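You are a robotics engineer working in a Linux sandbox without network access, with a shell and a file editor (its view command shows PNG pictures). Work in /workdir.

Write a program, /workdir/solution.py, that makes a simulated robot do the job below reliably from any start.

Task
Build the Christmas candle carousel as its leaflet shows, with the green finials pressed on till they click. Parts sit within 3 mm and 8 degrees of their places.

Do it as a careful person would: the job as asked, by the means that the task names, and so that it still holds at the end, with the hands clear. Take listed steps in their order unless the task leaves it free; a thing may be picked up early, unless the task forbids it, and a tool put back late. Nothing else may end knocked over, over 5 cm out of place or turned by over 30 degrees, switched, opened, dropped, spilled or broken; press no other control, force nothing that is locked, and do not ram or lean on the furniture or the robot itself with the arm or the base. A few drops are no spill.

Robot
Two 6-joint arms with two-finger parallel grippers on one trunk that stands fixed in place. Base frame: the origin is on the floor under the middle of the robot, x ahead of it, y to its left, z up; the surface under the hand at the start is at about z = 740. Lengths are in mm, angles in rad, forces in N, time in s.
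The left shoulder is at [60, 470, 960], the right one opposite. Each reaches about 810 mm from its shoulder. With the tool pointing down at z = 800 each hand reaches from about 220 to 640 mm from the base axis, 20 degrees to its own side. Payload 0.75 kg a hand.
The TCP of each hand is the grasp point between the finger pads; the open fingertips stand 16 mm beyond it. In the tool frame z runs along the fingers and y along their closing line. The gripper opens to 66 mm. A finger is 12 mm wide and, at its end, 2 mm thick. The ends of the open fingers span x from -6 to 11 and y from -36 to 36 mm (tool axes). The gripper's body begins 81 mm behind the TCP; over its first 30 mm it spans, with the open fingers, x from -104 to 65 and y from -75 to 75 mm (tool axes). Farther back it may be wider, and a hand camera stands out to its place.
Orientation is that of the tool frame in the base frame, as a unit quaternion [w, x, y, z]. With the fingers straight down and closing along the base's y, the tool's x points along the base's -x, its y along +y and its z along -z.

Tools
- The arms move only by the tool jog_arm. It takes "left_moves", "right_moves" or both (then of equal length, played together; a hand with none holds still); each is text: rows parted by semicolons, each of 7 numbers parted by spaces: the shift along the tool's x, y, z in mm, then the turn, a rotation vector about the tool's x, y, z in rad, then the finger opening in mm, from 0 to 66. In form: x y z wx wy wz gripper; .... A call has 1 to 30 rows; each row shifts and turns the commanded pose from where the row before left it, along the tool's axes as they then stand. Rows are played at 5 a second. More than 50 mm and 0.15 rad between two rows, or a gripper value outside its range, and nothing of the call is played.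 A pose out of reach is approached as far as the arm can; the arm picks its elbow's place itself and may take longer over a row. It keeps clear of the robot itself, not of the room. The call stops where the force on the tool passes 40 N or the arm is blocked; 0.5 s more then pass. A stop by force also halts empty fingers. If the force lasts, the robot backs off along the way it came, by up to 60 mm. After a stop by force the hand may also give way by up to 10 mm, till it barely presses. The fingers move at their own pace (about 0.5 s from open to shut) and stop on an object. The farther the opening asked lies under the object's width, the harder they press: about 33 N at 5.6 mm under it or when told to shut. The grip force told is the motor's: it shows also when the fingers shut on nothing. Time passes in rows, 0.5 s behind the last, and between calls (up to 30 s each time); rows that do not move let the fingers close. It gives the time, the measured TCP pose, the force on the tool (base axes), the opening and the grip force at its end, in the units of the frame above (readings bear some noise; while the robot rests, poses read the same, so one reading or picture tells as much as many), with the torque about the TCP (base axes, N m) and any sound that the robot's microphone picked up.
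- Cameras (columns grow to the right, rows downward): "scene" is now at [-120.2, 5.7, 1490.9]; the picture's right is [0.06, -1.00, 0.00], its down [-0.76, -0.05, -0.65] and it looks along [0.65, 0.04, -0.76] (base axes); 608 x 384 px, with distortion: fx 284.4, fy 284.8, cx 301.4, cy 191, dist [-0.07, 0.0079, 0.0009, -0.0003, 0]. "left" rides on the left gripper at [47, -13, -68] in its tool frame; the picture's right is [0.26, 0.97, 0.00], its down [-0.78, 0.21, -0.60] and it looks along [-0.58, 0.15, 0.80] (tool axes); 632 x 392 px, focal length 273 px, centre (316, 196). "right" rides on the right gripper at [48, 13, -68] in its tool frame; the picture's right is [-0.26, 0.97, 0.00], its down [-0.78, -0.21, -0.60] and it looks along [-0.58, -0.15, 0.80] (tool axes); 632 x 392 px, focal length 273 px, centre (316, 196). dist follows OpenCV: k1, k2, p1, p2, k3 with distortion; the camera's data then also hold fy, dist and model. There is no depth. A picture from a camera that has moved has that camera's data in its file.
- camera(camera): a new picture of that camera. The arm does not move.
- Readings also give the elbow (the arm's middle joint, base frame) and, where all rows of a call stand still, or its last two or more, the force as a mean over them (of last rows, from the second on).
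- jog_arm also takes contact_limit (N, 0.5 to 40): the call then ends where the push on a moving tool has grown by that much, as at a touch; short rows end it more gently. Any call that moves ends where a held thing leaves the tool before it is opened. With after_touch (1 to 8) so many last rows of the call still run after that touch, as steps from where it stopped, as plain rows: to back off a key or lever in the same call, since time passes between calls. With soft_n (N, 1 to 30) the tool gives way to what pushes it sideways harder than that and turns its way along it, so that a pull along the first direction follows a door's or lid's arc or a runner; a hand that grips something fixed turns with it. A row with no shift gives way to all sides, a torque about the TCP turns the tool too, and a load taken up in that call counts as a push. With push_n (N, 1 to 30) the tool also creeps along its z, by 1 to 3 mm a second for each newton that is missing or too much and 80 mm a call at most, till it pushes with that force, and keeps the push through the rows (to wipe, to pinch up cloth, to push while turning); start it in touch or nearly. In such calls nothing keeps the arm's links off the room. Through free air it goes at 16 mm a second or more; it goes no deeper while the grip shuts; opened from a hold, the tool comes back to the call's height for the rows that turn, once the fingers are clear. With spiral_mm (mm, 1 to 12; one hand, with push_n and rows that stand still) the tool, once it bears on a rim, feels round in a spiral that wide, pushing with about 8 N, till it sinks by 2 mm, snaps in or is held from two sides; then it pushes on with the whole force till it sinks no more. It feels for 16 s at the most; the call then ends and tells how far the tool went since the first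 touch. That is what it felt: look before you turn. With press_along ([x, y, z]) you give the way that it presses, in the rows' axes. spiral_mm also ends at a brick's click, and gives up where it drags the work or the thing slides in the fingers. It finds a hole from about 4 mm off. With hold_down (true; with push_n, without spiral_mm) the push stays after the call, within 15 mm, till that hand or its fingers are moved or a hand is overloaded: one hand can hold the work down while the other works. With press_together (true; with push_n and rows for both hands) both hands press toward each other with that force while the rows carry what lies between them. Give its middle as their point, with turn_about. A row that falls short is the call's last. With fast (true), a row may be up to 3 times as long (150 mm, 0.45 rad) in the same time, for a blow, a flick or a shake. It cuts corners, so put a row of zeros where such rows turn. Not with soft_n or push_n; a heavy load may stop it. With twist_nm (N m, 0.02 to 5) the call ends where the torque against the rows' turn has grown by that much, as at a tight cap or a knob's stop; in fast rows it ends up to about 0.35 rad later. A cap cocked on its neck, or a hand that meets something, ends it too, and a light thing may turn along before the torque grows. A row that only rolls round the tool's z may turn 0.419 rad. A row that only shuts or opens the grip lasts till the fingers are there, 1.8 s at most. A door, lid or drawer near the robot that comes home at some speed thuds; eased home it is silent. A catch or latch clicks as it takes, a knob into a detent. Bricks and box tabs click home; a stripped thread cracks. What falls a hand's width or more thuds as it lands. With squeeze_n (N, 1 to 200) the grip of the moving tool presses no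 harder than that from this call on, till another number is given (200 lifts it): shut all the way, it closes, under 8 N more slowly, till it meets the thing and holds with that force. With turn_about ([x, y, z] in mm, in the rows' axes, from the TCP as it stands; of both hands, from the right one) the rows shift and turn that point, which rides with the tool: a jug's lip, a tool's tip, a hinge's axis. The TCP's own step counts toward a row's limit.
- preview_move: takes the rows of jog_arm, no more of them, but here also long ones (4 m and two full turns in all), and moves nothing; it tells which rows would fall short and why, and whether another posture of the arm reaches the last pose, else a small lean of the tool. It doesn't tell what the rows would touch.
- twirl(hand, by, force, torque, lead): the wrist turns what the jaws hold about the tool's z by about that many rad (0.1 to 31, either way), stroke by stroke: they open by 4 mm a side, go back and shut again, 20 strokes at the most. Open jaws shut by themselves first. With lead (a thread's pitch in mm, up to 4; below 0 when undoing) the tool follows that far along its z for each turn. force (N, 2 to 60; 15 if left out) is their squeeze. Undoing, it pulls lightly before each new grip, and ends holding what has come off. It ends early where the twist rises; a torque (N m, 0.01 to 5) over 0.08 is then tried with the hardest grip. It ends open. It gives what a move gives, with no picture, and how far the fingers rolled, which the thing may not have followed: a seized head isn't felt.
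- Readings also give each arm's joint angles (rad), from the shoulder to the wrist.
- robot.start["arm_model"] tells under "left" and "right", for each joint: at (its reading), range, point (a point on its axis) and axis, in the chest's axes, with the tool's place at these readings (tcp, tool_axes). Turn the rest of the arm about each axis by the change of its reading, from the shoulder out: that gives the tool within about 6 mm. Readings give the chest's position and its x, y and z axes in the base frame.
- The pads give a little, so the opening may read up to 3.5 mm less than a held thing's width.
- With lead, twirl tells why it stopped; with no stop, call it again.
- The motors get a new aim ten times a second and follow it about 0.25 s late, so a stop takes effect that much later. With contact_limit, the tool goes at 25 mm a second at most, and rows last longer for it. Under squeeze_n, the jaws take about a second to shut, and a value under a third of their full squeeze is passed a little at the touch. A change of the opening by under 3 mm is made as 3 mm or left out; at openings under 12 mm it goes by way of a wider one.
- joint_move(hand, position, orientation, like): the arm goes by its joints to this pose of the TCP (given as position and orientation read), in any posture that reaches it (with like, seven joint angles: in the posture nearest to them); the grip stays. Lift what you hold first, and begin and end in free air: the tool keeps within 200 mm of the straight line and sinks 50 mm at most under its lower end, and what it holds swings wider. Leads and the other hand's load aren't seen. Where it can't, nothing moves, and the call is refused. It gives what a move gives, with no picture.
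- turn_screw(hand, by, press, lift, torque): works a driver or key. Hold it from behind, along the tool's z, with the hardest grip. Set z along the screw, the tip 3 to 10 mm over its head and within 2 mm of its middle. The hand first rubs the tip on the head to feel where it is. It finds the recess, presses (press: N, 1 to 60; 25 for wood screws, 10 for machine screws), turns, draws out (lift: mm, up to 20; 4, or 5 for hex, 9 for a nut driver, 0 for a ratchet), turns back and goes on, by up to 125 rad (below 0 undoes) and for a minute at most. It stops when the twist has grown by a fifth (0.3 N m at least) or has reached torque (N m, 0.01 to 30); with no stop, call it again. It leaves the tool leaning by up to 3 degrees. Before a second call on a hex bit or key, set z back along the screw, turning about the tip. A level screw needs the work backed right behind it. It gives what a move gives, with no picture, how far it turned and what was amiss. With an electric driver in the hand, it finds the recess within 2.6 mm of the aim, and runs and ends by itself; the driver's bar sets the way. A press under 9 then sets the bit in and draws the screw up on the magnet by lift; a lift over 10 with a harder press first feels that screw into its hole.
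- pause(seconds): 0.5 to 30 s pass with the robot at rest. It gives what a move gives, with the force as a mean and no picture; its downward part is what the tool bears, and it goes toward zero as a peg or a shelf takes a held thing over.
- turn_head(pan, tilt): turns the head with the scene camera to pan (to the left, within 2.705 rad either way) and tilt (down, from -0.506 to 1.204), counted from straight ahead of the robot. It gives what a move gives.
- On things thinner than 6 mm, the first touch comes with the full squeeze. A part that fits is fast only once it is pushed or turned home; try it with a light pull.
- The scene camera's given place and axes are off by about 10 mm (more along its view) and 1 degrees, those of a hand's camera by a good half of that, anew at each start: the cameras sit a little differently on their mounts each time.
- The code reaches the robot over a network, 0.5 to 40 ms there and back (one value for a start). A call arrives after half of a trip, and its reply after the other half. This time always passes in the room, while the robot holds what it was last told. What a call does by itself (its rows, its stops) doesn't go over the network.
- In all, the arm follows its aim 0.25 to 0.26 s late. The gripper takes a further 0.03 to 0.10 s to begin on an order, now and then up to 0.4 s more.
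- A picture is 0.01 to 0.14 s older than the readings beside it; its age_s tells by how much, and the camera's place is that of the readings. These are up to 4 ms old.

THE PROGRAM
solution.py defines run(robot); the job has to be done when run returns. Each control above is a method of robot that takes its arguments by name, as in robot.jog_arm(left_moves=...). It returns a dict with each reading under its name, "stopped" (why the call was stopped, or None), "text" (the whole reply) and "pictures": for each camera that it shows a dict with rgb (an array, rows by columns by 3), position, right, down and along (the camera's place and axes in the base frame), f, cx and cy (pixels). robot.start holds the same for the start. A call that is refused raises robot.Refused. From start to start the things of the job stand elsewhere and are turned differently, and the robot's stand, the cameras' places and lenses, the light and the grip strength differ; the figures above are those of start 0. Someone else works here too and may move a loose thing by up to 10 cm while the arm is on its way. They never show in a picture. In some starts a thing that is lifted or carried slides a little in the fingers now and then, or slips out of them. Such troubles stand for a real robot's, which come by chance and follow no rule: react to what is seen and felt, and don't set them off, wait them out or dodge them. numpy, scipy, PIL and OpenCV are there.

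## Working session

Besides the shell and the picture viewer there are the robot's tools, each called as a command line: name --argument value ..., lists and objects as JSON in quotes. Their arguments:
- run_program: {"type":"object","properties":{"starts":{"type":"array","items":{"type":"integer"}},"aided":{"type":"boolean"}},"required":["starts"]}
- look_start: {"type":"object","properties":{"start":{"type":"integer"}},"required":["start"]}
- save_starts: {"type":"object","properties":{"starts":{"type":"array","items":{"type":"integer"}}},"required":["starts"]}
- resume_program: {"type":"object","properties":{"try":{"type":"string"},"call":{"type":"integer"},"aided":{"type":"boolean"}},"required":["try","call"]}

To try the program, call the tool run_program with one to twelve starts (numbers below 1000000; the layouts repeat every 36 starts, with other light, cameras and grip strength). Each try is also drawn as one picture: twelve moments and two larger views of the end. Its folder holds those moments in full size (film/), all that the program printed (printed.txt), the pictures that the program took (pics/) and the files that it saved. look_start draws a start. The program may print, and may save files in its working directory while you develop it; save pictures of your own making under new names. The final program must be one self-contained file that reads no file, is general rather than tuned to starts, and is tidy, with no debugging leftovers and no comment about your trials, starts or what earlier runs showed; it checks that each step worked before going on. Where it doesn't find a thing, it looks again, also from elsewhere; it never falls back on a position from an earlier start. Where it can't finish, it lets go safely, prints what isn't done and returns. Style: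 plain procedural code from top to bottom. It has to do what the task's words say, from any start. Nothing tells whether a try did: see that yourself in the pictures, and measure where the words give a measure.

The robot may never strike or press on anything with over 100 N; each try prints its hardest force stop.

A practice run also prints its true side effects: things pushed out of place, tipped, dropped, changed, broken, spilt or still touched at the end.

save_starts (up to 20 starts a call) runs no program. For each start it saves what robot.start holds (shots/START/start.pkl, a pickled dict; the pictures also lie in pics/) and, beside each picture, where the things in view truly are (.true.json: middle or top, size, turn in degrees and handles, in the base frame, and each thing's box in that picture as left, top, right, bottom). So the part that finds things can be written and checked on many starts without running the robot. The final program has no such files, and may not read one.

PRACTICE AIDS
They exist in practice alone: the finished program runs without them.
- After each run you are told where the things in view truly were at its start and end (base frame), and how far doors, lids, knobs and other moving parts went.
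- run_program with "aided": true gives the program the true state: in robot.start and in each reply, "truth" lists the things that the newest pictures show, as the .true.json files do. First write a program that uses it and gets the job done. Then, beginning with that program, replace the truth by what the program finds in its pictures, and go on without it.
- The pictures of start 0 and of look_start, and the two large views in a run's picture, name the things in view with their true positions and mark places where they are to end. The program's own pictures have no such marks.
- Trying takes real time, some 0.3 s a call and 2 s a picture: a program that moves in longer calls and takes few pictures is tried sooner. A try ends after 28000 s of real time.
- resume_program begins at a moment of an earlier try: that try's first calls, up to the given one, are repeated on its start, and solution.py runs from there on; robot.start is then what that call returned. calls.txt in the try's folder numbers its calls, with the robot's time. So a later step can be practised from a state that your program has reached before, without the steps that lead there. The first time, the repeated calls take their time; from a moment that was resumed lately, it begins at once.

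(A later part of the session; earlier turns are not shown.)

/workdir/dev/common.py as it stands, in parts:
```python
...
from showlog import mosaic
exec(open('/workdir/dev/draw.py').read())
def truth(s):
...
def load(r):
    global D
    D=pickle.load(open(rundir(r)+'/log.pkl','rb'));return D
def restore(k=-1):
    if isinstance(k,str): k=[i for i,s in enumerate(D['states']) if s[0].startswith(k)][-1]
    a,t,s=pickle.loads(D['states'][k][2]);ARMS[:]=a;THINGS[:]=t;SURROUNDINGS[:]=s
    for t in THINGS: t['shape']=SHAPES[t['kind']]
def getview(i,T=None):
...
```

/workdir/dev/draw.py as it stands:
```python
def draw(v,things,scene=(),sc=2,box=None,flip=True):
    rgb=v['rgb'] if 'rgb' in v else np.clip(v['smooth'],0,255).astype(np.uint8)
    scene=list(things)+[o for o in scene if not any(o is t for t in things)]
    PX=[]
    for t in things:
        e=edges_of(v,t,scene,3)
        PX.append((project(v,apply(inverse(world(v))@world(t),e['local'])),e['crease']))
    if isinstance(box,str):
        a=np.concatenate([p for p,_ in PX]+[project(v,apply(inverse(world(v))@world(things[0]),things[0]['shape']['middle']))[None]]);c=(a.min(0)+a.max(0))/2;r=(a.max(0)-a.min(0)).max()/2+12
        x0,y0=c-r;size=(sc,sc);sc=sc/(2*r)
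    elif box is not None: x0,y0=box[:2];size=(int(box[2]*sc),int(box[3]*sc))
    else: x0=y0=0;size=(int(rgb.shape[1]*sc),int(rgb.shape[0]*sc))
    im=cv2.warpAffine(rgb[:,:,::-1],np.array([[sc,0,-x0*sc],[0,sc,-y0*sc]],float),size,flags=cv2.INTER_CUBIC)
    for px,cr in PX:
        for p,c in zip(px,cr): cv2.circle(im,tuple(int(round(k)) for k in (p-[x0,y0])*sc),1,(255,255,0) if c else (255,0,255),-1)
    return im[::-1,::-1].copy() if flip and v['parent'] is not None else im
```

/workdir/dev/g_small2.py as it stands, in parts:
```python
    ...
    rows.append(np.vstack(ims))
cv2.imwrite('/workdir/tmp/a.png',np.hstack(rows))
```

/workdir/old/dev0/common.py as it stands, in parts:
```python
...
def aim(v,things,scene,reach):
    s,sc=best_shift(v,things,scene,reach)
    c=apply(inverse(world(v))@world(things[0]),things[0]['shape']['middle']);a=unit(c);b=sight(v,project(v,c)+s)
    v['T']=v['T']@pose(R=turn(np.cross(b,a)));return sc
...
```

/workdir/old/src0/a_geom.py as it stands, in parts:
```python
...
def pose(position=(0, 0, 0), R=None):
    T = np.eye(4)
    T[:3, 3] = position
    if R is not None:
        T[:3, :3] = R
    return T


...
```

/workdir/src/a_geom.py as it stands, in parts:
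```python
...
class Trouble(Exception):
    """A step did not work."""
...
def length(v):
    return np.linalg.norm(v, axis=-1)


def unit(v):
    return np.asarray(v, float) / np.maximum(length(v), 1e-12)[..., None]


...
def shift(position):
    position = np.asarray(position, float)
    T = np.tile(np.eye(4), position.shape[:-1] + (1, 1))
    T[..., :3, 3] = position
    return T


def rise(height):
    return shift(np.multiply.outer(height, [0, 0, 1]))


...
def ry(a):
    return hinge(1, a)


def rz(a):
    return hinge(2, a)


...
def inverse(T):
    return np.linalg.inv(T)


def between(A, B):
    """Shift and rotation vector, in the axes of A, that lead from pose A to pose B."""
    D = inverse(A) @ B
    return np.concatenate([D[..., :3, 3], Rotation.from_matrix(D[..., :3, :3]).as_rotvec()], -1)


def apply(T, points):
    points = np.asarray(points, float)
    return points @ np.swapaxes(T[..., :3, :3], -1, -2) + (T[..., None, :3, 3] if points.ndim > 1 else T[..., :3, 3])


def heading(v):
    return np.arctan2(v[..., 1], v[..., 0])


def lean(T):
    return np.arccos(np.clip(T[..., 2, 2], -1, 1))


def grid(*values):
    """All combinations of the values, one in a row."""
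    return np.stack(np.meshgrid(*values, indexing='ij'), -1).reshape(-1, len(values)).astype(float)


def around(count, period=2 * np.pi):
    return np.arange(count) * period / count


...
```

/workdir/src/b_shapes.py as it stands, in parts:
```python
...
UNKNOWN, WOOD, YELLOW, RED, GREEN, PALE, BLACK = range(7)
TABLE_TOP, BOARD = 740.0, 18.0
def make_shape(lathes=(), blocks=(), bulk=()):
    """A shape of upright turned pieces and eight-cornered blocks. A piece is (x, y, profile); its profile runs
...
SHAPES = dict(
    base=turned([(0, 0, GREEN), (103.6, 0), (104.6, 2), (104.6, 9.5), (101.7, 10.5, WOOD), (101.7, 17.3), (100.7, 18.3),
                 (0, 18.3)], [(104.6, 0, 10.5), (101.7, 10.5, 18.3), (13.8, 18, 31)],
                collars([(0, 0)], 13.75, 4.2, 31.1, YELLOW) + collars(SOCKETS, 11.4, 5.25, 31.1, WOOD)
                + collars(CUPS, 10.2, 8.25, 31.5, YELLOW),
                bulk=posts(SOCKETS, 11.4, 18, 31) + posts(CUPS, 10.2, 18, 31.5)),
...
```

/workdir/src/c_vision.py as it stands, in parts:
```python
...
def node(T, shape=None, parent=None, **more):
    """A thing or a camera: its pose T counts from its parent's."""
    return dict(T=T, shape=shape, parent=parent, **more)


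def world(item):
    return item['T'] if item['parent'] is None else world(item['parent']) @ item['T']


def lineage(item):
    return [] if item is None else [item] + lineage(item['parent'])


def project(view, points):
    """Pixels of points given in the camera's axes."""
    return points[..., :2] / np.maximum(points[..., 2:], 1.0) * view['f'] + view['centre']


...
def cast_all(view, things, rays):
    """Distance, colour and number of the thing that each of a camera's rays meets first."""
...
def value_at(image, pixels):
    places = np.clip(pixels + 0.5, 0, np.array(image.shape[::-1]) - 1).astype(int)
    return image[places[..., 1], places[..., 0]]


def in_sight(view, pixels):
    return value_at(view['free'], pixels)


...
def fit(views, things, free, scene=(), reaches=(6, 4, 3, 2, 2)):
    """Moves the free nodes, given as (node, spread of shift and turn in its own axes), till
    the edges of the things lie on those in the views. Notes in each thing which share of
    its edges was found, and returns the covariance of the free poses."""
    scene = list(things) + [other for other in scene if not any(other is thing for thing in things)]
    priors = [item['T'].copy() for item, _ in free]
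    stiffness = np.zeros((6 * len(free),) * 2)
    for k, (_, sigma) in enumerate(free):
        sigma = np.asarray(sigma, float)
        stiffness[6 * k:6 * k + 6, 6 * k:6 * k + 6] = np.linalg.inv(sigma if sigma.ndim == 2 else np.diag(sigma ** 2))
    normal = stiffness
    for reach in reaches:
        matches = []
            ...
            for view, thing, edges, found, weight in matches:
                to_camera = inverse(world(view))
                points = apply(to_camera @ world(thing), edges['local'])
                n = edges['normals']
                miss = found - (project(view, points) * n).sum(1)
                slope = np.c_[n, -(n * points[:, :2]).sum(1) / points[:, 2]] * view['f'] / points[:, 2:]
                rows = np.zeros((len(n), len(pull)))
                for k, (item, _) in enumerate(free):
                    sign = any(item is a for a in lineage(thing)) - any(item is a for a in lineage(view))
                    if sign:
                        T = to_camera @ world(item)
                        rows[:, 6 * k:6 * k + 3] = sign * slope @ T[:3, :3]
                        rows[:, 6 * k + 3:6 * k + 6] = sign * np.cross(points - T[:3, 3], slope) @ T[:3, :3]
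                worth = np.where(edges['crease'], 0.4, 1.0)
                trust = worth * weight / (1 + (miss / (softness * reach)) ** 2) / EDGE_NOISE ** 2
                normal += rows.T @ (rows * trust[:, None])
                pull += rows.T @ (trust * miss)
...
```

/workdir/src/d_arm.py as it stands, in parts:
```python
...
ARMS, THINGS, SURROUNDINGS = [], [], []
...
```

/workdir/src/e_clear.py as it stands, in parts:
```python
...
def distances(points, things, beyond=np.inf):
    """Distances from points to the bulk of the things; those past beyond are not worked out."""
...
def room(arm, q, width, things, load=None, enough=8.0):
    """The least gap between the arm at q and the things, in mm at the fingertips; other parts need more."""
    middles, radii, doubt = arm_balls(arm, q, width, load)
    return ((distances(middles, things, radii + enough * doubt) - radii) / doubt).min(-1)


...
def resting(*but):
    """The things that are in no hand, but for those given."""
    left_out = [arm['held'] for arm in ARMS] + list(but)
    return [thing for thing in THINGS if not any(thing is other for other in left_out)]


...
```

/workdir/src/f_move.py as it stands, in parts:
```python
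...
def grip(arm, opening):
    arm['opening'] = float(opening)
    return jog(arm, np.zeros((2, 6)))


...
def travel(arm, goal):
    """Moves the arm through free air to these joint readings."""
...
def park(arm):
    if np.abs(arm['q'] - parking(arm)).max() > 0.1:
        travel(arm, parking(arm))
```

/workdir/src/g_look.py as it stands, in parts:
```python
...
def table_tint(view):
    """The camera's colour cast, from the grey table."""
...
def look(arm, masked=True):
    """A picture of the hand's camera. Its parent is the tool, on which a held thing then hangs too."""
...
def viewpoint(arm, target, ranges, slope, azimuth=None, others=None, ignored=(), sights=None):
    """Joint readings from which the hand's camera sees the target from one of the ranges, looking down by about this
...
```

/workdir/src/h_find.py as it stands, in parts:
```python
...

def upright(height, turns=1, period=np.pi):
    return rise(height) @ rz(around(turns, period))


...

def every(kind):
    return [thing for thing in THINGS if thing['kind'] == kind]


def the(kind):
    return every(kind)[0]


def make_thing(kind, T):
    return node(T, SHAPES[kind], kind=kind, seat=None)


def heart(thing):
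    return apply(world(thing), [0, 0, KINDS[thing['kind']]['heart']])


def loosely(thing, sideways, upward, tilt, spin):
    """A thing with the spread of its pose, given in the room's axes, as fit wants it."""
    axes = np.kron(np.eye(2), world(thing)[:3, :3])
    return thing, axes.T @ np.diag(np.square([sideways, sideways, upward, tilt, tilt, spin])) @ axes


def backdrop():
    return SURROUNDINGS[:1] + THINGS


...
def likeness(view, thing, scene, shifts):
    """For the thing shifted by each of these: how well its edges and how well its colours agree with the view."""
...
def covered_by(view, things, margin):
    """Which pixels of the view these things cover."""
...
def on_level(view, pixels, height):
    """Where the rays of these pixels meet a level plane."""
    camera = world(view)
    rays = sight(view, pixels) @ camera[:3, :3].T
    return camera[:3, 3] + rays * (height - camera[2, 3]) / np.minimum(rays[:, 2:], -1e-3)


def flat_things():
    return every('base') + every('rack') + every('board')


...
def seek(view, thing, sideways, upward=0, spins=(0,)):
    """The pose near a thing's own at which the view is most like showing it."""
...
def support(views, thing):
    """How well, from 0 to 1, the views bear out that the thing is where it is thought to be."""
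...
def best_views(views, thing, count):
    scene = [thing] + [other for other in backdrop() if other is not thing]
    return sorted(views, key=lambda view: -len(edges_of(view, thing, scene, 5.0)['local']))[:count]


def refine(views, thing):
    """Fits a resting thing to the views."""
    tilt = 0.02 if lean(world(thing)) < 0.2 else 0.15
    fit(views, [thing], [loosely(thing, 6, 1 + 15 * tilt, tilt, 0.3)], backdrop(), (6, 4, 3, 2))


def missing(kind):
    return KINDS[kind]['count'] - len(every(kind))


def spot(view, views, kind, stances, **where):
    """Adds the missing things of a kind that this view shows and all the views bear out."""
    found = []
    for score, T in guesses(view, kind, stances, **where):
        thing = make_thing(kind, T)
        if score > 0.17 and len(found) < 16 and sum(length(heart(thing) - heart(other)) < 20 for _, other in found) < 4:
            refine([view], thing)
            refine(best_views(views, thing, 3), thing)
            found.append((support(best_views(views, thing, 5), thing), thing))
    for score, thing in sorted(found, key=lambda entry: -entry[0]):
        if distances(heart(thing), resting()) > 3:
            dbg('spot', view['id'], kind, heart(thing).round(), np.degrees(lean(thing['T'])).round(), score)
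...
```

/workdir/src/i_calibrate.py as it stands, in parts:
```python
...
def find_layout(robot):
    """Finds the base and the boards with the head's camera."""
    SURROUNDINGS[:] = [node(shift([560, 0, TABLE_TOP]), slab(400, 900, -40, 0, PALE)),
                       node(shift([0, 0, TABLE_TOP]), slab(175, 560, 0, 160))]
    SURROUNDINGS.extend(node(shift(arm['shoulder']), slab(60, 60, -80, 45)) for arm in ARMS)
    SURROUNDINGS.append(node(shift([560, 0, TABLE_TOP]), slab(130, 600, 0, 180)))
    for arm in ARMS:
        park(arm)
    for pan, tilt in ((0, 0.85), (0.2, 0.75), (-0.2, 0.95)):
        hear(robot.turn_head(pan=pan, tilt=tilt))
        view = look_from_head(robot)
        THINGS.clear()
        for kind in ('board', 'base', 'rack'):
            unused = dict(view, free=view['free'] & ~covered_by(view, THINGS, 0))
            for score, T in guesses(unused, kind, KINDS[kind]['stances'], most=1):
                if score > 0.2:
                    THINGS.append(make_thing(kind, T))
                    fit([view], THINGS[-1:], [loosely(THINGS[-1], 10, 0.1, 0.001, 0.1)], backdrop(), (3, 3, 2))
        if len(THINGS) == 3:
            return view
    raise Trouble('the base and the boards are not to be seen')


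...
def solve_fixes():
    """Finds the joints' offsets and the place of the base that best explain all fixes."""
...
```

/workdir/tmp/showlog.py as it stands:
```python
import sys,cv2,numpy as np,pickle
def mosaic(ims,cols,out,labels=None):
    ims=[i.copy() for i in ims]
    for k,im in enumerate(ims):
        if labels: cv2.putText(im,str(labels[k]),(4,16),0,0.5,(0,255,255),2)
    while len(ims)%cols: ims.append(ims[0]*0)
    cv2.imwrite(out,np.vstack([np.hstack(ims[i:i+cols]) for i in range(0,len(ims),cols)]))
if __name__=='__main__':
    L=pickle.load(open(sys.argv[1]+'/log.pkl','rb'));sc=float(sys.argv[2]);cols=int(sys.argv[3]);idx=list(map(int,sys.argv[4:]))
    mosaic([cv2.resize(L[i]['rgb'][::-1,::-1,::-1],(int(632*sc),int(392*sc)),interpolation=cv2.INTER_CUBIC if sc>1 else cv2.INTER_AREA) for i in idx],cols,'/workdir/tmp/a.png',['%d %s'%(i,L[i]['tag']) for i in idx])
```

```bash
cd /workdir && export OMP_NUM_THREADS=1 && python3 - <<'E'
import re
def sub(f,a,b,n=1):
    s=open(f).read();assert a in s,(f,a);open(f,'w').write(s.replace(a,b,n))
def cut(f,name):
    s=open(f).read();m=re.search(r'^def %s\(.*?(?=^\S|\Z)'%name,s,re.S|re.M);i=m.start();j=re.search(r'\n\n\n(?=\S)|\Z',s[i:]).end()+i;open(f,'w').write((s[:i]+s[j:]).rstrip('\n')+'\n')
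open('dev/ed.py','w').write('''import re,glob
def path(f): return glob.glob('/workdir/src/%s_*.py'%f)[0] if len(f)==1 else f
def sub(f,a,b,n=1):
    f=path(f);s=open(f).read();assert a in s,(f,a);open(f,'w').write(s.replace(a,b,n))
def redef(f,name,new=''):
    f=path(f);s=open(f).read();i=re.search(r'^def %s\\('%name,s,re.M).start();j=re.search(r'\\n\\n\\n(?=\\S)|\\Z',s[i:]).end()+i
    open(f,'w').write((s[:i]+(new.strip('\\n')+'\\n\\n\\n' if new else '')+s[j:]).rstrip('\\n')+'\\n')
def add(f,new):
    f=path(f);s=open(f).read();open(f,'w').write(s.rstrip('\\n')+'\\n\\n\\n'+new.strip('\\n')+'\\n')
''')
E
cat > tmp/e.py <<'E'
import sys;sys.path.insert(0,'/workdir/dev')
from ed import *
redef('c','best_shift')
sub('c','''def lineage(item):''','''def hang(item, parent, T):
    """Gives the item this parent and this pose in the room."""
    item.update(parent=parent, T=T if parent is None else inverse(world(parent)) @ T)


def among(item, items):
    return any(item is other for other in items)


def lineage(item):''')
sub('c','''[other for other in scene if not any(other is thing for thing in things)]''','''[other for other in scene if not among(other, things)]''')
sub('c','''any(item is a for a in lineage(thing)) - any(item is a for a in lineage(view))''','''among(item, lineage(thing)) - among(item, lineage(view))''')
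sub('e','''not any(thing is other for other in left_out)''','''not among(thing, left_out)''')
s=open(path('h')).read()
i=s.index('def upright');j=s.index('def every')
s=s[:i]+'''def describe(count, colour, heart, tilts=(0,), spins=(0,), proof=0.45):
    """A kind of thing: how many there are, its main colour and the height of that colour's middle, the tilts (degrees)
    in which it may rest, the turns about its axis that look different, and how well pictures must bear it out."""
    return dict(count=count, colour=colour, heart=heart, tilts=np.radians(tilts), spins=np.array(spins), proof=proof)


KINDS = dict(base=describe(1, WOOD, 17, spins=around(8, np.pi / 2)),
             board=describe(1, WOOD, 18, spins=around(30, np.pi)),
             rack=describe(1, WOOD, 18, spins=around(15, np.pi / 2)),
             cross=describe(1, RED, 11, spins=around(12, np.pi / 2), proof=0.4),
             rotor=describe(1, RED, 18, spins=around(5, np.pi / 4), proof=0.33),
             platform=describe(1, WOOD, 40, spins=around(8, 2 * np.pi / 3)),
             pillar=describe(4, WOOD, 85, (90,)),
             candle=describe(4, PALE, 35, (0, 90), proof=0.5),
             singer=describe(3, RED, 14, (0, 36, 62, 91.5, 118, 145)),
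             finial=describe(4, GREEN, 10, (0, 50, 99, 140)))
RACK_HOLES = dict(pillar=85.5, candle=31.5)


def standing_on(kind, T, floor):
    """The pose T, raised or lowered till a thing of this kind touches the floor."""
    radius, height = SHAPES[kind]['cones'][:, 4:6].T
    lowest = -6.5 if kind == 'platform' else (height * T[2, 2] - radius * np.sin(lean(T))).min()
    return rise(floor - lowest - T[2, 3]) @ T


def stances(kind):
    """The ways in which a thing of this kind may rest on a floor at height 0."""
    about = KINDS[kind]
    headings = lambda tilt: around(int(np.sin(tilt) * (8 + SHAPES[kind]['reach'] / 2))) if tilt else about['spins']
    return np.array([standing_on(kind, rz(a) @ ry(tilt), 0) for tilt in about['tilts'] for a in headings(tilt)])


'''+s[j:]
open(path('h'),'w').write(s)
redef('h','guesses','''
def floor_under(points):
    """Height of the table, board or base under the points."""
    return TABLE_TOP + BOARD * (distances(points * [1, 1, 0] + [0, 0, TABLE_TOP + 14], flat_things()) < 1)


def guesses(view, kind, middle=(470, 60), reach=(280, 640)):
    """The poses, with their scores, in which the view is most like showing one more thing of this kind."""
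    about, poses = KINDS[kind], stances(kind)
    hearts = apply(poses, [0, 0, about['heart']])
    view = dict(view, free=view['free'] & ~covered_by(view, resting(*flat_things()), 1))
    mask = (view['colours'] >> about['colour']) & view['free']
    mask = cv2.morphologyEx(cv2.morphologyEx(mask, cv2.MORPH_OPEN, np.ones((3, 3))), cv2.MORPH_CLOSE, np.ones((13, 13)))
    pixels = np.argwhere(mask[::2, ::2])[:, ::-1] * 2
    tile = pixels // 60 @ [1, 100]
    found = []
    for floor in (TABLE_TOP, TABLE_TOP + BOARD):
        places = on_level(view, pixels, floor + np.median(hearts[:, 2]))
        inside = (np.abs(places[:, :2] - middle) < reach).all(1)
        for number in np.unique(tile[inside & (floor_under(places) == floor)]):
            for stance, to_heart in zip(poses, hearts):
                feet = on_level(view, pixels[inside & (tile == number)], floor + to_heart[2]) - to_heart
                thing = make_thing(kind, shift(feet.mean(0)) @ stance)
                edges, colours = likeness(view, thing, SURROUNDINGS[:1] + flat_things(), feet - feet.mean(0))
                score = edges * colours ** 2
                found.append((score.max(), shift(feet[score.argmax()]) @ stance))
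    return sorted(found, key=lambda guess: -guess[0])[:60]
''')
redef('h','refine','''
def refine(views, thing):
    """Fits a resting thing to the views that show it best, and returns how well they bear it out."""
    tilt = 0.003 if among(thing, flat_things()) else 0.02 if lean(world(thing)) < 0.2 else 0.15
    views = best_views(views, thing, 5)
    fit(views[:4], [thing], [loosely(thing, 6, 1 + 15 * tilt, tilt, 0.3)], backdrop(), (6, 4, 3, 2))
    return support(views, thing)


def track(views, thing, reach, spins=(0,)):
    """Looks for a known thing within reach of its place; tells whether it is there, and then notes its pose."""
    start = thing['T']
    trials = [(KINDS[thing['kind']]['proof'] - 0.05, start)]
    for view in best_views(views, thing, 2):
        hang(thing, thing['parent'], seek(view, thing, reach, 0, spins))
        trials.append((refine(views, thing), thing['T']))
        thing['T'] = start
    thing['T'] = max(trials, key=lambda trial: trial[0])[1]
    dbg('track', thing['kind'], [round(t[0], 2) for t in trials[1:]], heart(thing), 'by', thing['T'][:3, 3] - start[:3, 3])
    return thing['T'] is not start
''')
redef('h','spot','''
def adopt(candidates):
    """Takes the best of these things, given with their scores, for missing ones."""
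    for score, thing in sorted(candidates, key=lambda entry: -entry[0]):
        if missing(thing['kind']) and distances(heart(thing), resting()) > 2:
            dbg(score > 0.3 and ('spot', thing['kind'], heart(thing).round(), np.degrees(lean(thing['T'])).round(), score))
            if score > KINDS[thing['kind']]['proof']:
                THINGS.append(thing)


def spot(view, views, kind, **where):
    """Adds the missing things of a kind that this view shows and the other views bear out."""
    found = []
    for score, T in guesses(view, kind, **where):
        thing = make_thing(kind, T)
        if score > 0.17 and len(found) < 16 and sum(length(heart(thing) - heart(other)) < 20 for _, other in found) < 5:
            refine([view], thing)
            found.append((refine(views, thing), thing))
    adopt(found)


def spot_in_rack(views, kind):
    """Adds the pillars or candles that stand in the rack's holes, whichever way round the rack lies."""
    holes = shift(grid([RACK_HOLES[kind]], (-81, -27, 27, 81), [6.5]))
    rows = [[make_thing(kind, T) for T in world(the('rack')) @ rz(a) @ holes] for a in around(4)]
    adopt(max(([(refine(views, thing), thing) for thing in row] for row in rows),
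              key=lambda row: sum(score for score, _ in row)))


def hunt(kinds, middle, views):
    """Looks the table over, first round the middle, till no thing of these kinds is missing."""
    cells = grid(range(260, 700, 20), range(-440, 660, 20), [0])
    cells[:, 2] = floor_under(cells) + 10
    unseen = 0.01 + np.exp(-(length(cells[:, :2] - middle[:2]) / 150) ** 2)
    nearness = np.exp(-(length(cells[:, None] - cells) / 50) ** 2)
    for number in range(len(views) + 16):
        if not any(map(missing, kinds)):
            return
        if number >= len(views):
            best = np.argmax(nearness @ unseen * np.sqrt(unseen))
            sights = cells[np.argsort(-nearness[best] * unseen)[:3]]
            unseen *= 1 - 0.4 * nearness[best]
            try:
                views.append(view_of(cells[best], (200, 240, 290, 340), (1.3, 0.9)[number % 2], sights=sights))
            except Trouble:
                continue
        view = views[min(number, len(views) - 1)]
        for kind in filter(missing, kinds):
            spot(view, views, kind)
        points = apply(inverse(world(view)), cells)
        shown = in_sight(view, project(view, points)) & (cast_all(view, THINGS, unit(points))[0] > length(points))
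        unseen *= 1 - shown * np.minimum(0.8, (200 / length(points)) ** 2)
    raise Trouble('not to be found: ' + ', '.join(filter(missing, kinds)))


def find_cloth(views):
    """Adds to the surroundings the space that looks yellow from all sides."""
    cells = grid(range(260, 760, 22), range(-560, 860, 22), TABLE_TOP + np.arange(10, 110, 15))
    seen, yellow = np.zeros((2, len(cells)))
    for view in views:
        mask = cv2.morphologyEx((view['colours'] >> YELLOW) & 1, cv2.MORPH_CLOSE, np.ones((9, 9)))
        pixels = project(view, apply(inverse(world(view)), cells))
        seen += in_sight(view, pixels)
        yellow += in_sight(view, pixels) & value_at(cv2.morphologyEx(mask, cv2.MORPH_OPEN, np.ones((11, 11))), pixels)
    filled = cells[(yellow >= np.maximum(0.85 * seen, 2)) & (floor_under(cells) == TABLE_TOP)]
    tops = {(x, y): z for x, y, z in filled}
    dbg('cloth', len(tops), len(tops) and (filled.min(0), filled.max(0)))
    if tops:
        SURROUNDINGS.append(node(np.eye(4), make_shape(bulk=[(*xy, 0, 0, 14, TABLE_TOP, z + 5) for xy, z in tops.items()])))
''')
redef('g','look_at','''
def look_at(arm, target, ranges, slope, azimuth=None, **more):
    travel(arm, viewpoint(arm, target, ranges, slope, azimuth, **more))
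    grip(arm, 66)
    return look(arm)


def view_of(target, ranges, slope, **more):
    """A view of the target from the hand that gets there more easily."""
    near, far = sorted(ARMS, key=lambda arm: length(arm['shoulder'] - target))
    try:
        park(far)
        return look_at(near, target, ranges, slope, **more)
    except Trouble:
        park(near)
        return look_at(far, target, ranges, slope, **more)
''')
sub('i',"guesses(unused, kind, KINDS[kind]['stances'], most=1)","guesses(unused, kind)[:1]")
E
python3 tmp/e.py
cat > dev/t_find.py <<'E'
from common import *
def dbg(*a):
    if a and a[0] is not False and a[0] is not np.False_:
        a=a[0] if isinstance(a[0],tuple) else a
        if a[0]=='spot': L.append('%s%.2f'%(a[1][:2],a[4])+('(%d,%d|%d)'%(*a[2][:2],a[3]) if a[1] in('singer','finial') else ''))
        elif a[0]=='track': L.append(a[1]+str(max(a[2])))
        else: L.append(str(a))
def prep(s):
    load(('10_' if s==1 else '11_')+str(s));restore()
    for a in ARMS: a['fixes']=[(q,rise(1.0)@T,w*1.5) for q,T,w in a['fixes']];a['trim']=np.eye(4)
    solve_fixes()
    for name in('left','right'):
        ds=[(i,d) for i,d in enumerate(common.D['views']) if d['arm']==name];g=table_tint(getview(ds[0][0]))
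        for i,d in ds: d['jpg']=cv2.imencode('.bmp',np.clip(cv2.imdecode(d['jpg'],1)/g,0,255).astype(np.uint8))[1]
    return [getview(i,'cal') for i in range(1,len(common.D['views'])) if common.D['views'][i]['call']!=common.D['views'][min(i+1,len(common.D['views'])-1)]['call']-1]
import common;common.dbg=dbg
def no(*a,**k): raise Trouble()
common.view_of=no
if __name__=='__main__':
  for s in map(int,sys.argv[1:]):
    L=[];V=prep(s);t0=time.time();del SURROUNDINGS[-2:]
    left=[V[9]]+V[6:9]+V[10:-8]+V[:6];right=V[-2:]+V[-8:-2]
    track(left,the('rack'),60,(-.04,0,.04));track(right,the('board'),60,(-.04,0,.04))
    for k in RACK_HOLES: spot_in_rack(left,k)
    find_cloth(V)
    try: hunt(('cross','rotor','platform'),heart(the('board')),right);hunt(('singer','finial'),heart(the('rack')),left)
    except Trouble as t: L.append(str(t))
    print(s,' '.join(L),'%.0fs'%(time.time()-t0))
    pickle.dump((ARMS,THINGS,SURROUNDINGS),open(f'/workdir/tmp/world{s}.pkl','wb'))
E
(python3 dev/t_find.py 1 2 14 17 20 > tmp/o1 2>&1 & python3 dev/t_find.py 23 30 33 34 > tmp/o2 2>&1; wait; cat tmp/o1 tmp/o2)
```

```text
1 rack0.68 board0.66 pi0.83 pi0.80 pi0.75 pi0.68 ca0.61 ca0.30 ('cloth', 31, (array([436., 496., 750.]), array([590., 804., 840.]))) cr0.73 ro0.60 pl0.68 fi0.65(459,225|100) fi0.81(385,340|99) fi0.69(385,212|97) si0.49(571,356|38) si0.88(566,224|89) si0.35(557,218|141) not to be found: singer, finial 15s
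2 rack0.79 board0.69 pi0.80 pi0.77 pi0.73 pi0.72 ca0.76 ca0.50 ca0.43 ca0.32 ('cloth', 80, (array([524., 430., 750.]), array([700., 848., 840.]))) cr0.84 pl0.91 ro0.80 si0.82(584,426|90) fi0.80(536,426|0) fi0.70(521,303|96) fi0.65(473,270|126) fi0.51(408,367|100) si0.86(392,306|89) si0.67(394,307|101) 14s
14 rack0.79 board0.6 pi0.90 pi0.81 pi0.77 pi0.74 ca0.61 ca0.58 ca0.55 ca0.51 ('cloth', 13, (array([458., 430., 750.]), array([590., 716., 810.]))) cr0.88 ro0.86 pl0.84 si0.88(386,127|64) si0.40(382,132|116) fi0.81(477,406|99) fi0.73(365,372|70) fi0.34(337,252|0) si0.78(364,301|1) si0.77(393,238|1) fi0.79(333,250|97) fi0.71(318,174|0) 13s
17 rack0.72 board0.8 pi0.63 pi0.61 pi0.61 pi0.57 ca0.63 ca0.52 ca0.42 ca0.40 ('cloth', 25, (array([436., 430., 750.]), array([590., 584., 840.]))) cr0.90 pl0.91 ro0.81 si0.67(383,216|1) si0.54(391,273|1) fi0.81(347,302|92) fi0.72(414,117|47) si0.74(279,159|91) fi0.82(282,287|98) fi0.74(300,401|101) 11s
20 rack0.81 board0.71 pi0.89 pi0.86 pi0.85 pi0.82 ca0.66 ca0.61 ca0.61 ca0.54 ('cloth', 17, (array([480., 540., 750.]), array([590., 804., 780.]))) ro0.86 pl0.93 cr0.89 si0.87(455,235|90) fi0.81(524,518|99) fi0.81(400,315|97) fi0.81(355,415|96) si0.88(307,285|92) si0.31(306,291|148) si0.83(578,327|89) fi0.71(289,475|101) 16s
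23 rack0.69 board0.8 pi0.71 pi0.70 pi0.68 pi0.53 ca0.67 ca0.52 ca0.45 ca0.44 ('cloth', 30, (array([502., 364., 750.]), array([612., 738., 840.]))) cr0.89 ro0.81 pl0.77 si0.65(582,271|34) fi0.84(444,296|95) fi0.73(456,236|99) si0.80(330,148|92) si0.34(333,158|151) si0.30(333,155|152) fi0.58(362,195|134) si0.71(386,251|0) fi0.76(296,299|84) 11s
30 rack0.77 board0.79 pi0.80 pi0.80 pi0.75 pi0.74 ca0.75 ca0.51 ca0.49 ca0.42 ('cloth', 30, (array([502., 386., 750.]), array([634., 738., 825.]))) cr0.87 ro0.89 pl0.88 si0.70(448,216|1) si0.61(383,148|1) fi0.69(413,198|97) fi0.68(434,114|95) fi0.62(561,80|38) fi0.70(305,318|65) si0.69(359,106|1) 12s
33 rack0.66 board0.81 pi0.73 pi0.46 pi0.46 pi0.40 ca0.72 ca0.48 ca0.43 ('cloth', 103, (array([524., 452., 750.]), array([744., 848., 840.]))) cr0.72 ro0.82 pl0.87 si0.72(477,229|1) si0.65(435,269|1) fi0.57(482,398|68) fi0.42(502,191|138) fi0.42(502,191|139) fi0.73(509,189|97) fi0.53(384,219|158) fi0.37(389,221|141) si0.73(620,212|1) not to be found: finial 16s
34 rack0.78 board0.81 pi0.89 pi0.85 pi0.83 pi0.82 ca0.76 ca0.74 ca0.69 ca0.68 ('cloth', 25, (array([546., 408., 750.]), array([678., 584., 810.]))) cr0.90 pl0.86 ro0.73 si0.85(484,164|0) si0.83(654,173|90) si0.82(494,284|0) fi0.73(534,376|0) fi0.46(409,172|92) fi0.76(373,343|64) fi0.71(345,263|95) 12s
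```

```bash
cd /workdir && export OMP_NUM_THREADS=1 && cat > dev/t_dbg.py <<'E'
import t_find
from t_find import *
t_find.L=[]
ims=[];lab=[]
for s,ids in ((2,(9,6)),(33,(9,7)),(1,(9,8))):
    V=prep(s);a,t,su=pickle.load(open(f'/workdir/tmp/world{s}.pkl','rb'));THINGS[:]=t;SURROUNDINGS[:]=su
    for i in ids: ims.append(draw(V[i],resting(*flat_things()),THINGS,1.2));lab.append('%d %d'%(s,i))
    print(s,[(t['kind'][:2],heart(t).round().tolist()) for t in every('singer')])
    for T in world(the('rack'))@rz(-np.round(heading(world(the('rack'))[:3,0])/np.pi*2)*np.pi/2)@shift(grid([31.5],(-81,-27,27,81),[6.5])):
        c=make_thing('candle',T);sc=refine(V[:-8],c)
        print(round(sc,2),[(v['id'],round(support([v],c),2),round(likeness(v,c,backdrop(),np.zeros((1,3)))[1,0],2)) for v in best_views(V[:-8],c,5)].__repr__().replace('np.float64',''),(c['T']-T)[:3,3])
mosaic(ims,2,'/workdir/tmp/a.png',lab)
E
python3 dev/t_dbg.py
```

```text
2 [('si', [584.0, 426.0, 749.0]), ('si', [392.0, 306.0, 747.0]), ('si', [394.0, 307.0, 764.0])]
0.08 [(11, (0.0), (0.0)), (2, (0.21), (0.62)), (5, (0.01), (0.57)), (3, (0.15), (0.59)), (6, (0.07), (0.5))] [-2.54  0.31 -0.17]
0.44 [(10, (0.35), (0.54)), (13, (0.61), (0.94)), (8, (0.45), (0.95)), (12, (0.17), (0.26)), (6, (0.22), (0.95))] [-3.87  0.08  2.89]
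0.52 [(9, (0.4), (0.98)), (12, (0.11), (0.25)), (8, (0.7), (0.99)), (13, (0.38), (0.89)), (3, (0.56), (0.95))] [-3.86 -0.17  3.43]
0.34 [(11, (0.36), (0.79)), (9, (0.11), (0.76)), (7, (0.09), (0.74)), (10, (0.49), (0.95)), (3, (0.0), (0.0))] [-3.07 -0.56  0.52]
33 [('si', [477.0, 229.0, 772.0]), ('si', [435.0, 269.0, 771.0]), ('si', [620.0, 212.0, 753.0])]
0.36 [(6, (0.12), (0.8)), (3, (0.36), (0.99)), (7, (0.4), (0.91)), (12, (0.02), (0.16)), (8, (0.0), (0.0))] [-2.9  -0.65 -0.02]
0.4 [(11, (0.51), (0.95)), (12, (0.14), (0.23)), (13, (0.51), (0.89)), (7, (0.21), (0.91)), (3, (0.14), (0.94))] [-4.2   0.05  4.06]
0.22 [(12, (0.0), (0.05)), (11, (0.33), (0.98)), (8, (0.43), (0.98)), (13, (0.0), (0.0)), (7, (0.0), (0.0))] [-2.04 -0.28  0.09]
0.43 [(8, (0.47), (0.99)), (11, (0.35), (0.99)), (13, (0.22), (0.97)), (10, (0.44), (0.89)), (2, 0.0, (0.0))] [-4.35 -0.57  2.21]
1 [('si', [571.0, 356.0, 754.0]), ('si', [566.0, 224.0, 747.0])]
0.04 [(6, (0.01), (0.29)), (3, (0.07), (0.53)), (7, (0.05), (0.5)), (2, (0.0), (0.0)), (9, (0.0), (0.0))] [-0.75 -1.71 -0.27]
0.19 [(11, (0.63), (0.89)), (6, (0.03), (0.53)), (3, (0.0), (0.51)), (10, (0.0), (0.02)), (8, (0.37), (0.83))] [-0.49 -2.69  0.89]
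0.18 [(12, (0.01), (0.25)), (10, (0.01), (0.08)), (11, (0.61), (0.98)), (7, (0.05), (0.8)), (3, (0.0), (0.59))] [ 0.14 -1.21  0.88]
0.3 [(9, (0.09), (0.8)), (11, (0.4), (0.99)), (7, (0.2), (0.99)), (8, (0.47), (0.99)), (10, (0.03), (0.69))] [-3.48  0.5  -0.11]
```

View /workdir/tmp/a.png

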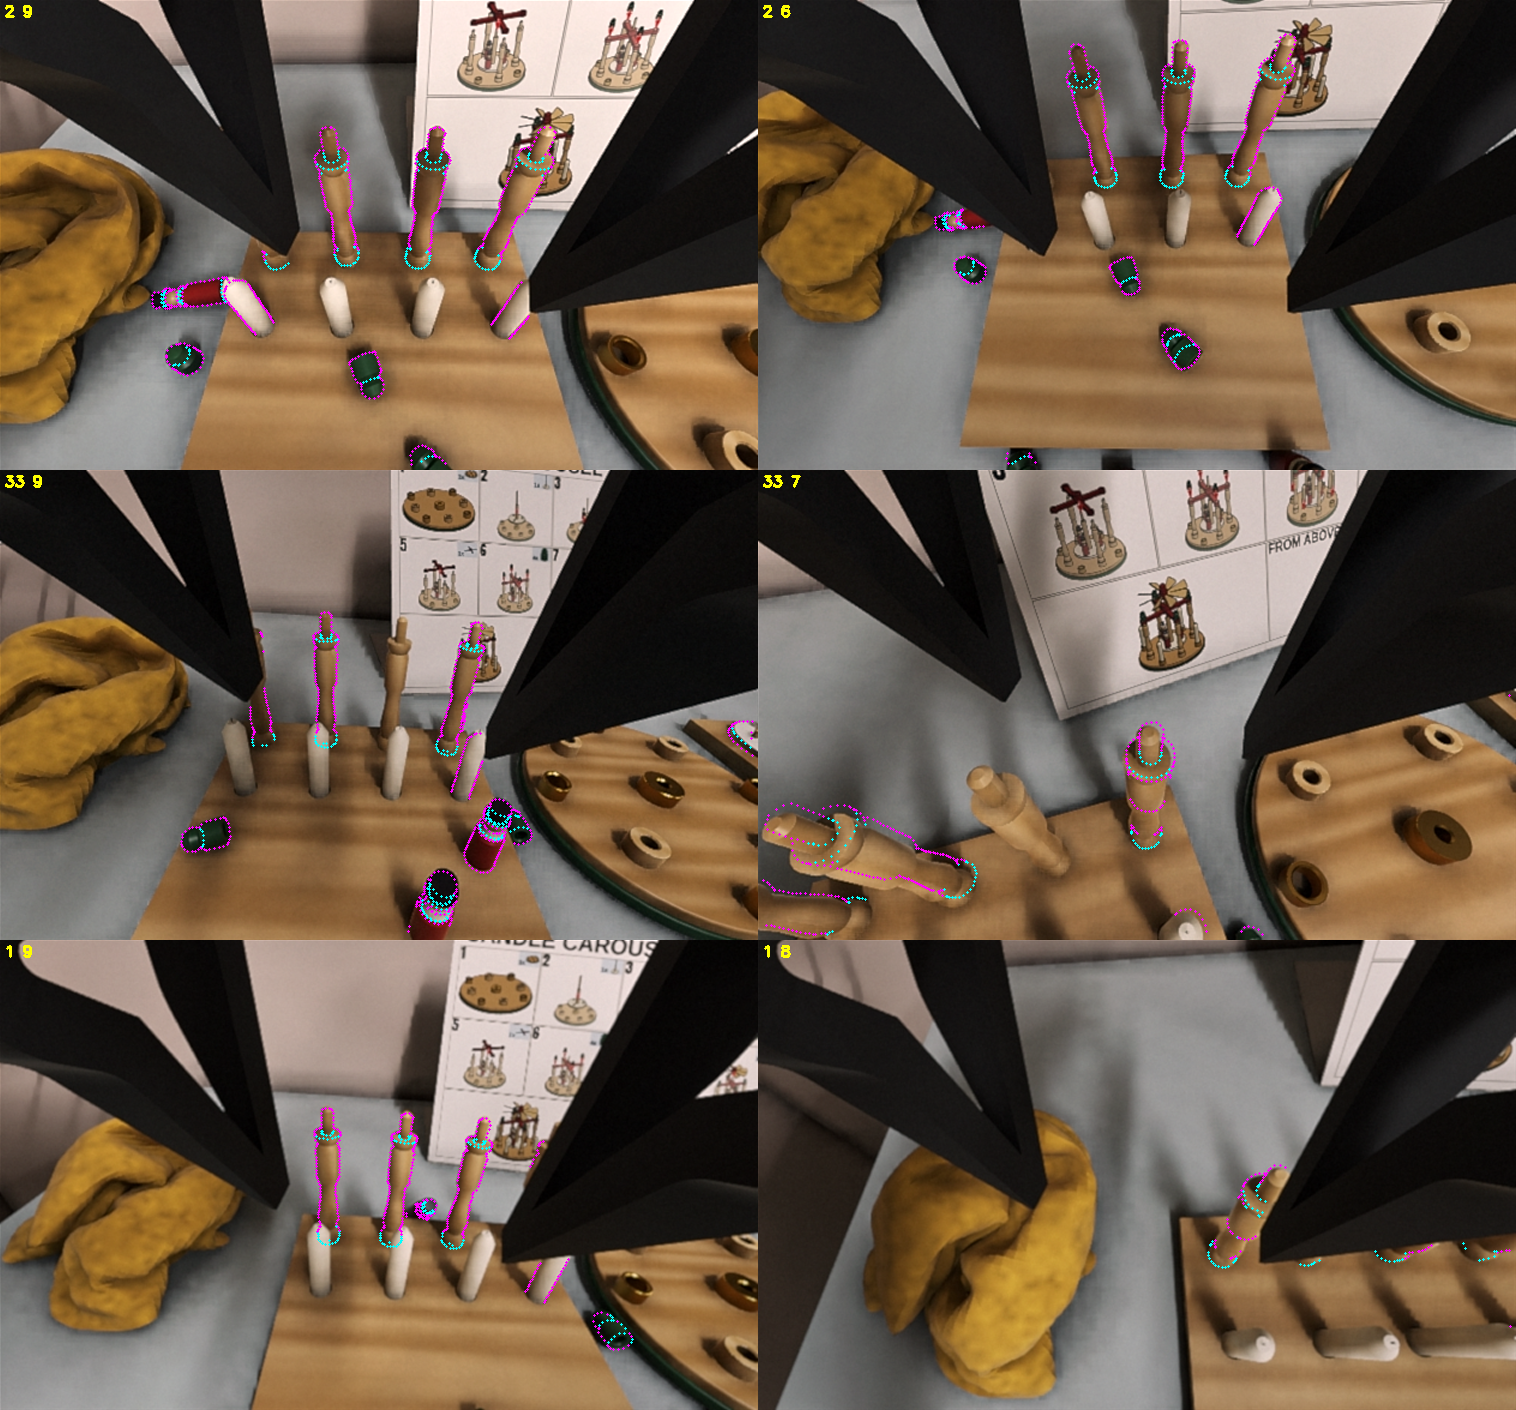

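```bash
cd /workdir && export OMP_NUM_THREADS=1 && cat > tmp/e.py <<'E'
import sys;sys.path.insert(0,'/workdir/dev')
from ed import *
redef('h','adopt')
redef('h','spot','''
def spot(view, views, kind, **where):
    """Adds the missing things of a kind that this view shows and the other views bear out."""
    found, taken = [], []
    for score, T in guesses(view, kind, **where):
        thing = make_thing(kind, T)
        if score > 0.17 and len(found) < 16 and sum(length(heart(thing) - heart(other)) < 20 for _, other in found) < 5:
            refine([view], thing)
            found.append((refine(views, thing), thing))
    for score, thing in sorted(found, key=lambda entry: -entry[0]):
        ray = unit(apply(inverse(world(view)), [heart(thing)]))
        if missing(kind) and distances(heart(thing), resting()) > 2 and cast_all(view, taken, ray)[2] < 0:
            dbg(score > 0.3 and ('spot', kind, heart(thing).round(), np.degrees(lean(thing['T'])).round(), score))
            if score > KINDS[kind]['proof']:
                taken.append(thing)
                THINGS.append(thing)
''')
redef('h','spot_in_rack','''
def align(views, *loose):
    """Fits the places of the views, and of the loose boards, to all known things."""
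    free = [(view['parent'], TOOL_DOUBT) for view in views] + [loosely(flat, 6, 0.1, 0.001, 0.05) for flat in loose]
    fit(views, resting(), free, backdrop(), (9, 6, 4, 2))


def stock_rack(views):
    """Adds the pillars and candles in the rack's holes, whichever way round the rack lies."""
    stocks = [[make_thing(kind, rz(a) @ shift([x, y, 6.5]), the('rack'))
               for kind, x in (('pillar', 85.5), ('candle', 31.5)) for y in (-81, -27, 27, 81)] for a in around(4)]
    THINGS.extend(max(stocks, key=lambda stock: sum(support(views, thing) for thing in stock)))
''')
sub('h',"RACK_HOLES = dict(pillar=85.5, candle=31.5)","TOOL_DOUBT = np.array([2.5, 2.5, 2.5, 0.01, 0.01, 0.01])")
redef('h','make_thing','''
def make_thing(kind, T, parent=None):
    return node(T, SHAPES[kind], parent, kind=kind, seat=None)
''')
sub('h','''sights=sights))
''','''sights=sights))
                align(views[-1:])
''')
sub('h','''        mask = cv2.morphologyEx((view['colours'] >> YELLOW) & 1, cv2.MORPH_CLOSE, np.ones((9, 9)))
''','''        mask = np.where(covered_by(view, THINGS, 2), view['colours'] >> YELLOW, view['colours'] >> WOOD) & 1
        mask = cv2.morphologyEx(mask, cv2.MORPH_CLOSE, np.ones((15, 15)))
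''')
sub('h','np.maximum(0.85 * seen, 2)','np.maximum(0.85 * seen, 3)')
sub('dev/t_find.py','''    for k in RACK_HOLES: spot_in_rack(left,k)
''','''    stock_rack(left[:6]);align(V[:-8],the('rack'));align(V[-8:],the('board'))
    for t in every('pillar')+every('candle'):
        T=t['T'];sc=refine(left,t);L.append('%.2f%s'%(sc,between(T,t['T'])[:3].round(1)))
''')
E
python3 tmp/e.py
(python3 dev/t_find.py 1 2 14 17 20 > tmp/o1 2>&1 & python3 dev/t_find.py 23 30 33 34 > tmp/o2 2>&1; wait; cat tmp/o1 tmp/o2)
```

```text
1 rack0.68 board0.66 0.78[ 0.2 -0.3 -0.3] 0.78[ 0.3 -0.  -0.5] 0.83[-0.1  0.1 -0.6] 0.76[-0.   0.3 -0.6] 0.68[ 0.1 -0.3  4. ] 0.62[-0.1 -0.4  4.3] 0.49[-0.2 -0.5  0.1] 0.71[-0.1 -0.3  4.4] ('cloth', 98, (array([458., -10., 750.]), array([744., 848., 840.]))) cr0.82 ro0.85 pl0.93 fi0.82(458,224|98) fi0.75(384,340|98) fi0.68(384,213|97) si0.92(566,224|89) si0.52(571,355|40) not to be found: singer, finial 18s
2 rack0.79 board0.69 0.83[ 0.3  0.1 -0.4] 0.84[ 0.1  0.  -1. ] 0.80[-0.   0.1 -0.1] 0.84[-0.4 -0.4 -0.2] 0.65[-1.3 -1.1  2.7] 0.50[-0.2 -0.4  1. ] 0.43[0.1 0.7 2.2] 0.62[-0.1 -0.5  4.1] ('cloth', 218, (array([ 480., -494.,  750.]), array([744., 848., 840.]))) cr0.85 pl0.92 ro0.80 si0.67(584,426|89) fi0.63(520,303|68) fi0.49(536,426|0) fi0.47(473,270|132) fi0.52(404,367|100) si0.86(389,305|88) si0.61(405,209|1) 15s
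14 rack0.79 board0.6 0.81[-0.6 -0.5 -1.4] 0.69[-3.6  0.1 -0.5] 0.76[-0.4 -0.  -0.5] 0.82[-0.2  1.1 -1. ] 0.60[-1.2 -0.6  3.5] 0.47[-1.  -0.3  2.3] 0.50[-0.5  0.   1.5] 0.47[0.7 1.9 0.6] ('cloth', 144, (array([ 348., -538.,  750.]), array([722., 848., 840.]))) cr0.87 ro0.85 pl0.85 si0.91(386,127|64) fi0.59(480,408|108) fi0.59(366,371|60) si0.58(393,238|1) si0.51(365,301|1) fi0.62(333,250|65) fi0.57(317,174|0) 13s
17 rack0.72 board0.8 0.85[-0.1 -0.1 -1. ] 0.83[-0.5 -0.4 -1.4] 0.73[-0.3 -0.2 -0.3] 0.67[-0.4  0.7 -1.4] 0.61[-0.9 -0.3  1.8] 0.66[-0.6 -0.4  2.2] 0.34[-3.7 -0.2  0.9] 0.30[-0.4  0.9  0.8] ('cloth', 82, (array([ 414., -516.,  750.]), array([722., 694., 840.]))) cr0.91 pl0.90 ro0.81 si0.59(384,215|1) si0.56(390,273|0) fi0.80(413,117|46) fi0.57(343,302|59) si0.69(278,158|89) fi0.80(280,286|97) fi0.74(296,401|101) 12s
20 rack0.81 board0.71 0.91[-0.2  0.1 -0.4] 0.88[-0.7 -0.4 -0.2] 0.89[-0.8 -0.5 -0.2] 0.89[-1.6 -0.3 -0.6] 0.65[-0.8 -0.3  3.3] 0.59[-2.4  0.3  3.1] 0.53[-1.5  0.1  2.4] 0.62[0.5 0.7 0.9] ('cloth', 157, (array([ 414., -142.,  750.]), array([744., 848., 840.]))) ro0.86 pl0.93 cr0.89 si0.91(455,234|90) fi0.79(522,516|98) fi0.69(401,315|97) fi0.67(354,414|95) si0.71(309,285|91) si0.85(579,326|90) fi0.36(291,472|49) fi0.76(286,474|90) 17s
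23 rack0.69 board0.8 0.78[-0.8 -0.6 -0.2] 0.76[-0.9 -0.7 -1.1] 0.82[-2.1 -0.1 -0.7] 0.77[-0.5  0.   0.1] 0.66[-1.6 -1.3  2.8] 0.65[-0.6 -0.6  3.5] 0.46[-0.2 -0.3  2.5] 0.45[0.2 0.2 1. ] ('cloth', 97, (array([ 304., -560.,  750.]), array([722., 672., 840.]))) cr0.94 ro0.87 pl0.79 fi0.58(453,235|97) fi0.55(443,295|92) si0.63(325,145|90) si0.59(578,270|33) fi0.59(359,193|65) si0.51(383,250|1) fi0.76(291,298|82) 14s
30 rack0.77 board0.79 0.81[ 0.3 -0.  -0.7] 0.85[ 0.   0.3 -1.2] 0.78[-0.6 -0.2 -0.4] 0.75[ 0.9  1.9 -0.6] 0.65[-0.7 -0.3  3.2] 0.52[-0.5 -0.3  1.9] 0.44[0.2 0.7 1.2] 0.41[-0.1  0.5  2.3] ('cloth', 130, (array([ 480., -560.,  750.]), array([744., 782., 840.]))) cr0.91 ro0.90 pl0.92 si0.53(447,216|0) si0.49(383,147|2) fi0.70(436,112|97) fi0.67(562,81|38) fi0.56(412,198|135) fi0.52(306,318|152) si0.56(359,105|1) 13s
33 rack0.66 board0.81 0.84[-0.6 -0.1 -0.6] 0.86[-0.9  0.1 -0.2] 0.77[-0.4  0.1 -0.1] 0.69[-2.   0.4 -0.8] 0.65[-0.4 -0.3  2.4] 0.39[-2.4  0.3  4.7] 0.33[-3.6 -0.2  3.3] 0.39[-1.8 -0.   2.9] ('cloth', 146, (array([458., -54., 750.]), array([744., 848., 840.]))) cr0.87 ro0.82 pl0.95 si0.68(477,229|1) si0.62(435,269|1) fi0.59(482,397|67) fi0.50(509,188|90) fi0.52(383,217|158) si0.77(619,212|1) not to be found: finial 16s
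34 rack0.78 board0.81 0.90[-0.6 -0.1 -0.7] 0.92[-0.1 -0.  -1.3] 0.88[-0.7  0.3 -0.4] 0.84[-0.9 -0.2 -0.3] 0.77[-1.3 -0.5  2.8] 0.78[-0.5 -0.3  3.4] 0.65[-0.3  0.1  2.7] 0.62[0.4 0.8 0.9] ('cloth', 176, (array([ 348., -560.,  750.]), array([744., 738., 840.]))) cr0.91 pl0.90 ro0.73 si0.85(653,173|88) si0.80(483,163|1) si0.66(493,284|0) fi0.46(529,376|0) fi0.76(369,341|64) fi0.72(341,263|51) fi0.46(405,173|0) 13s
```

```bash
cd /workdir && export OMP_NUM_THREADS=1 && grep -l dist shots/*/pics/*left.json | wc -l; cat > dev/t_dbg.py <<'E'
import t_find
from t_find import *
t_find.L=[]
ims=[];lab=[]
for s,ids in ((33,(9,6,10,11)),):
    V=prep(s);left=[V[9]]+V[6:9]+V[10:-8]+V[:6]
    track(left,the('rack'),60,(-.04,0,.04));stock_rack(left[:6]);T0=[v['parent']['T'] for v in V];align(V[:-8],the('rack'))
    for v,T in zip(V[:-8],T0): print(between(T,v['parent']['T'])*[1,1,1,1e3,1e3,1e3])
    for i in ids: ims.append(draw(V[i],THINGS,THINGS,1.3));lab.append('%d %d'%(s,i))
mosaic(ims,2,'/workdir/tmp/a.png',lab)
E
python3 dev/t_dbg.py
```

```text
0
[-0.18  0.72 -0.5   4.1   2.06  0.67]
[ 0.    0.48  0.26  2.59  1.36 -1.33]
[-0.91 -0.29 -0.3  -2.55  5.56  0.75]
[-0.08 -0.35 -0.52 -1.74  0.76  0.33]
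[-0.09  0.4  -0.35  3.03 -0.62  1.06]
[-0.08  0.54  0.16  2.12  0.4  -0.25]
[-0.88  2.69 -3.48 19.22 13.51 -0.96]
[-1.18 -0.2  -1.65 -1.46  0.67 -1.46]
[-1.04  2.36 -2.31 15.73  5.93  1.03]
[-0.53  1.1   1.55  4.56  4.35 -1.62]
[  0.73  -2.47   0.88  -4.02   0.44 -11.71]
[-0.41 -0.09 -0.83  6.45  6.19 -4.4 ]
```

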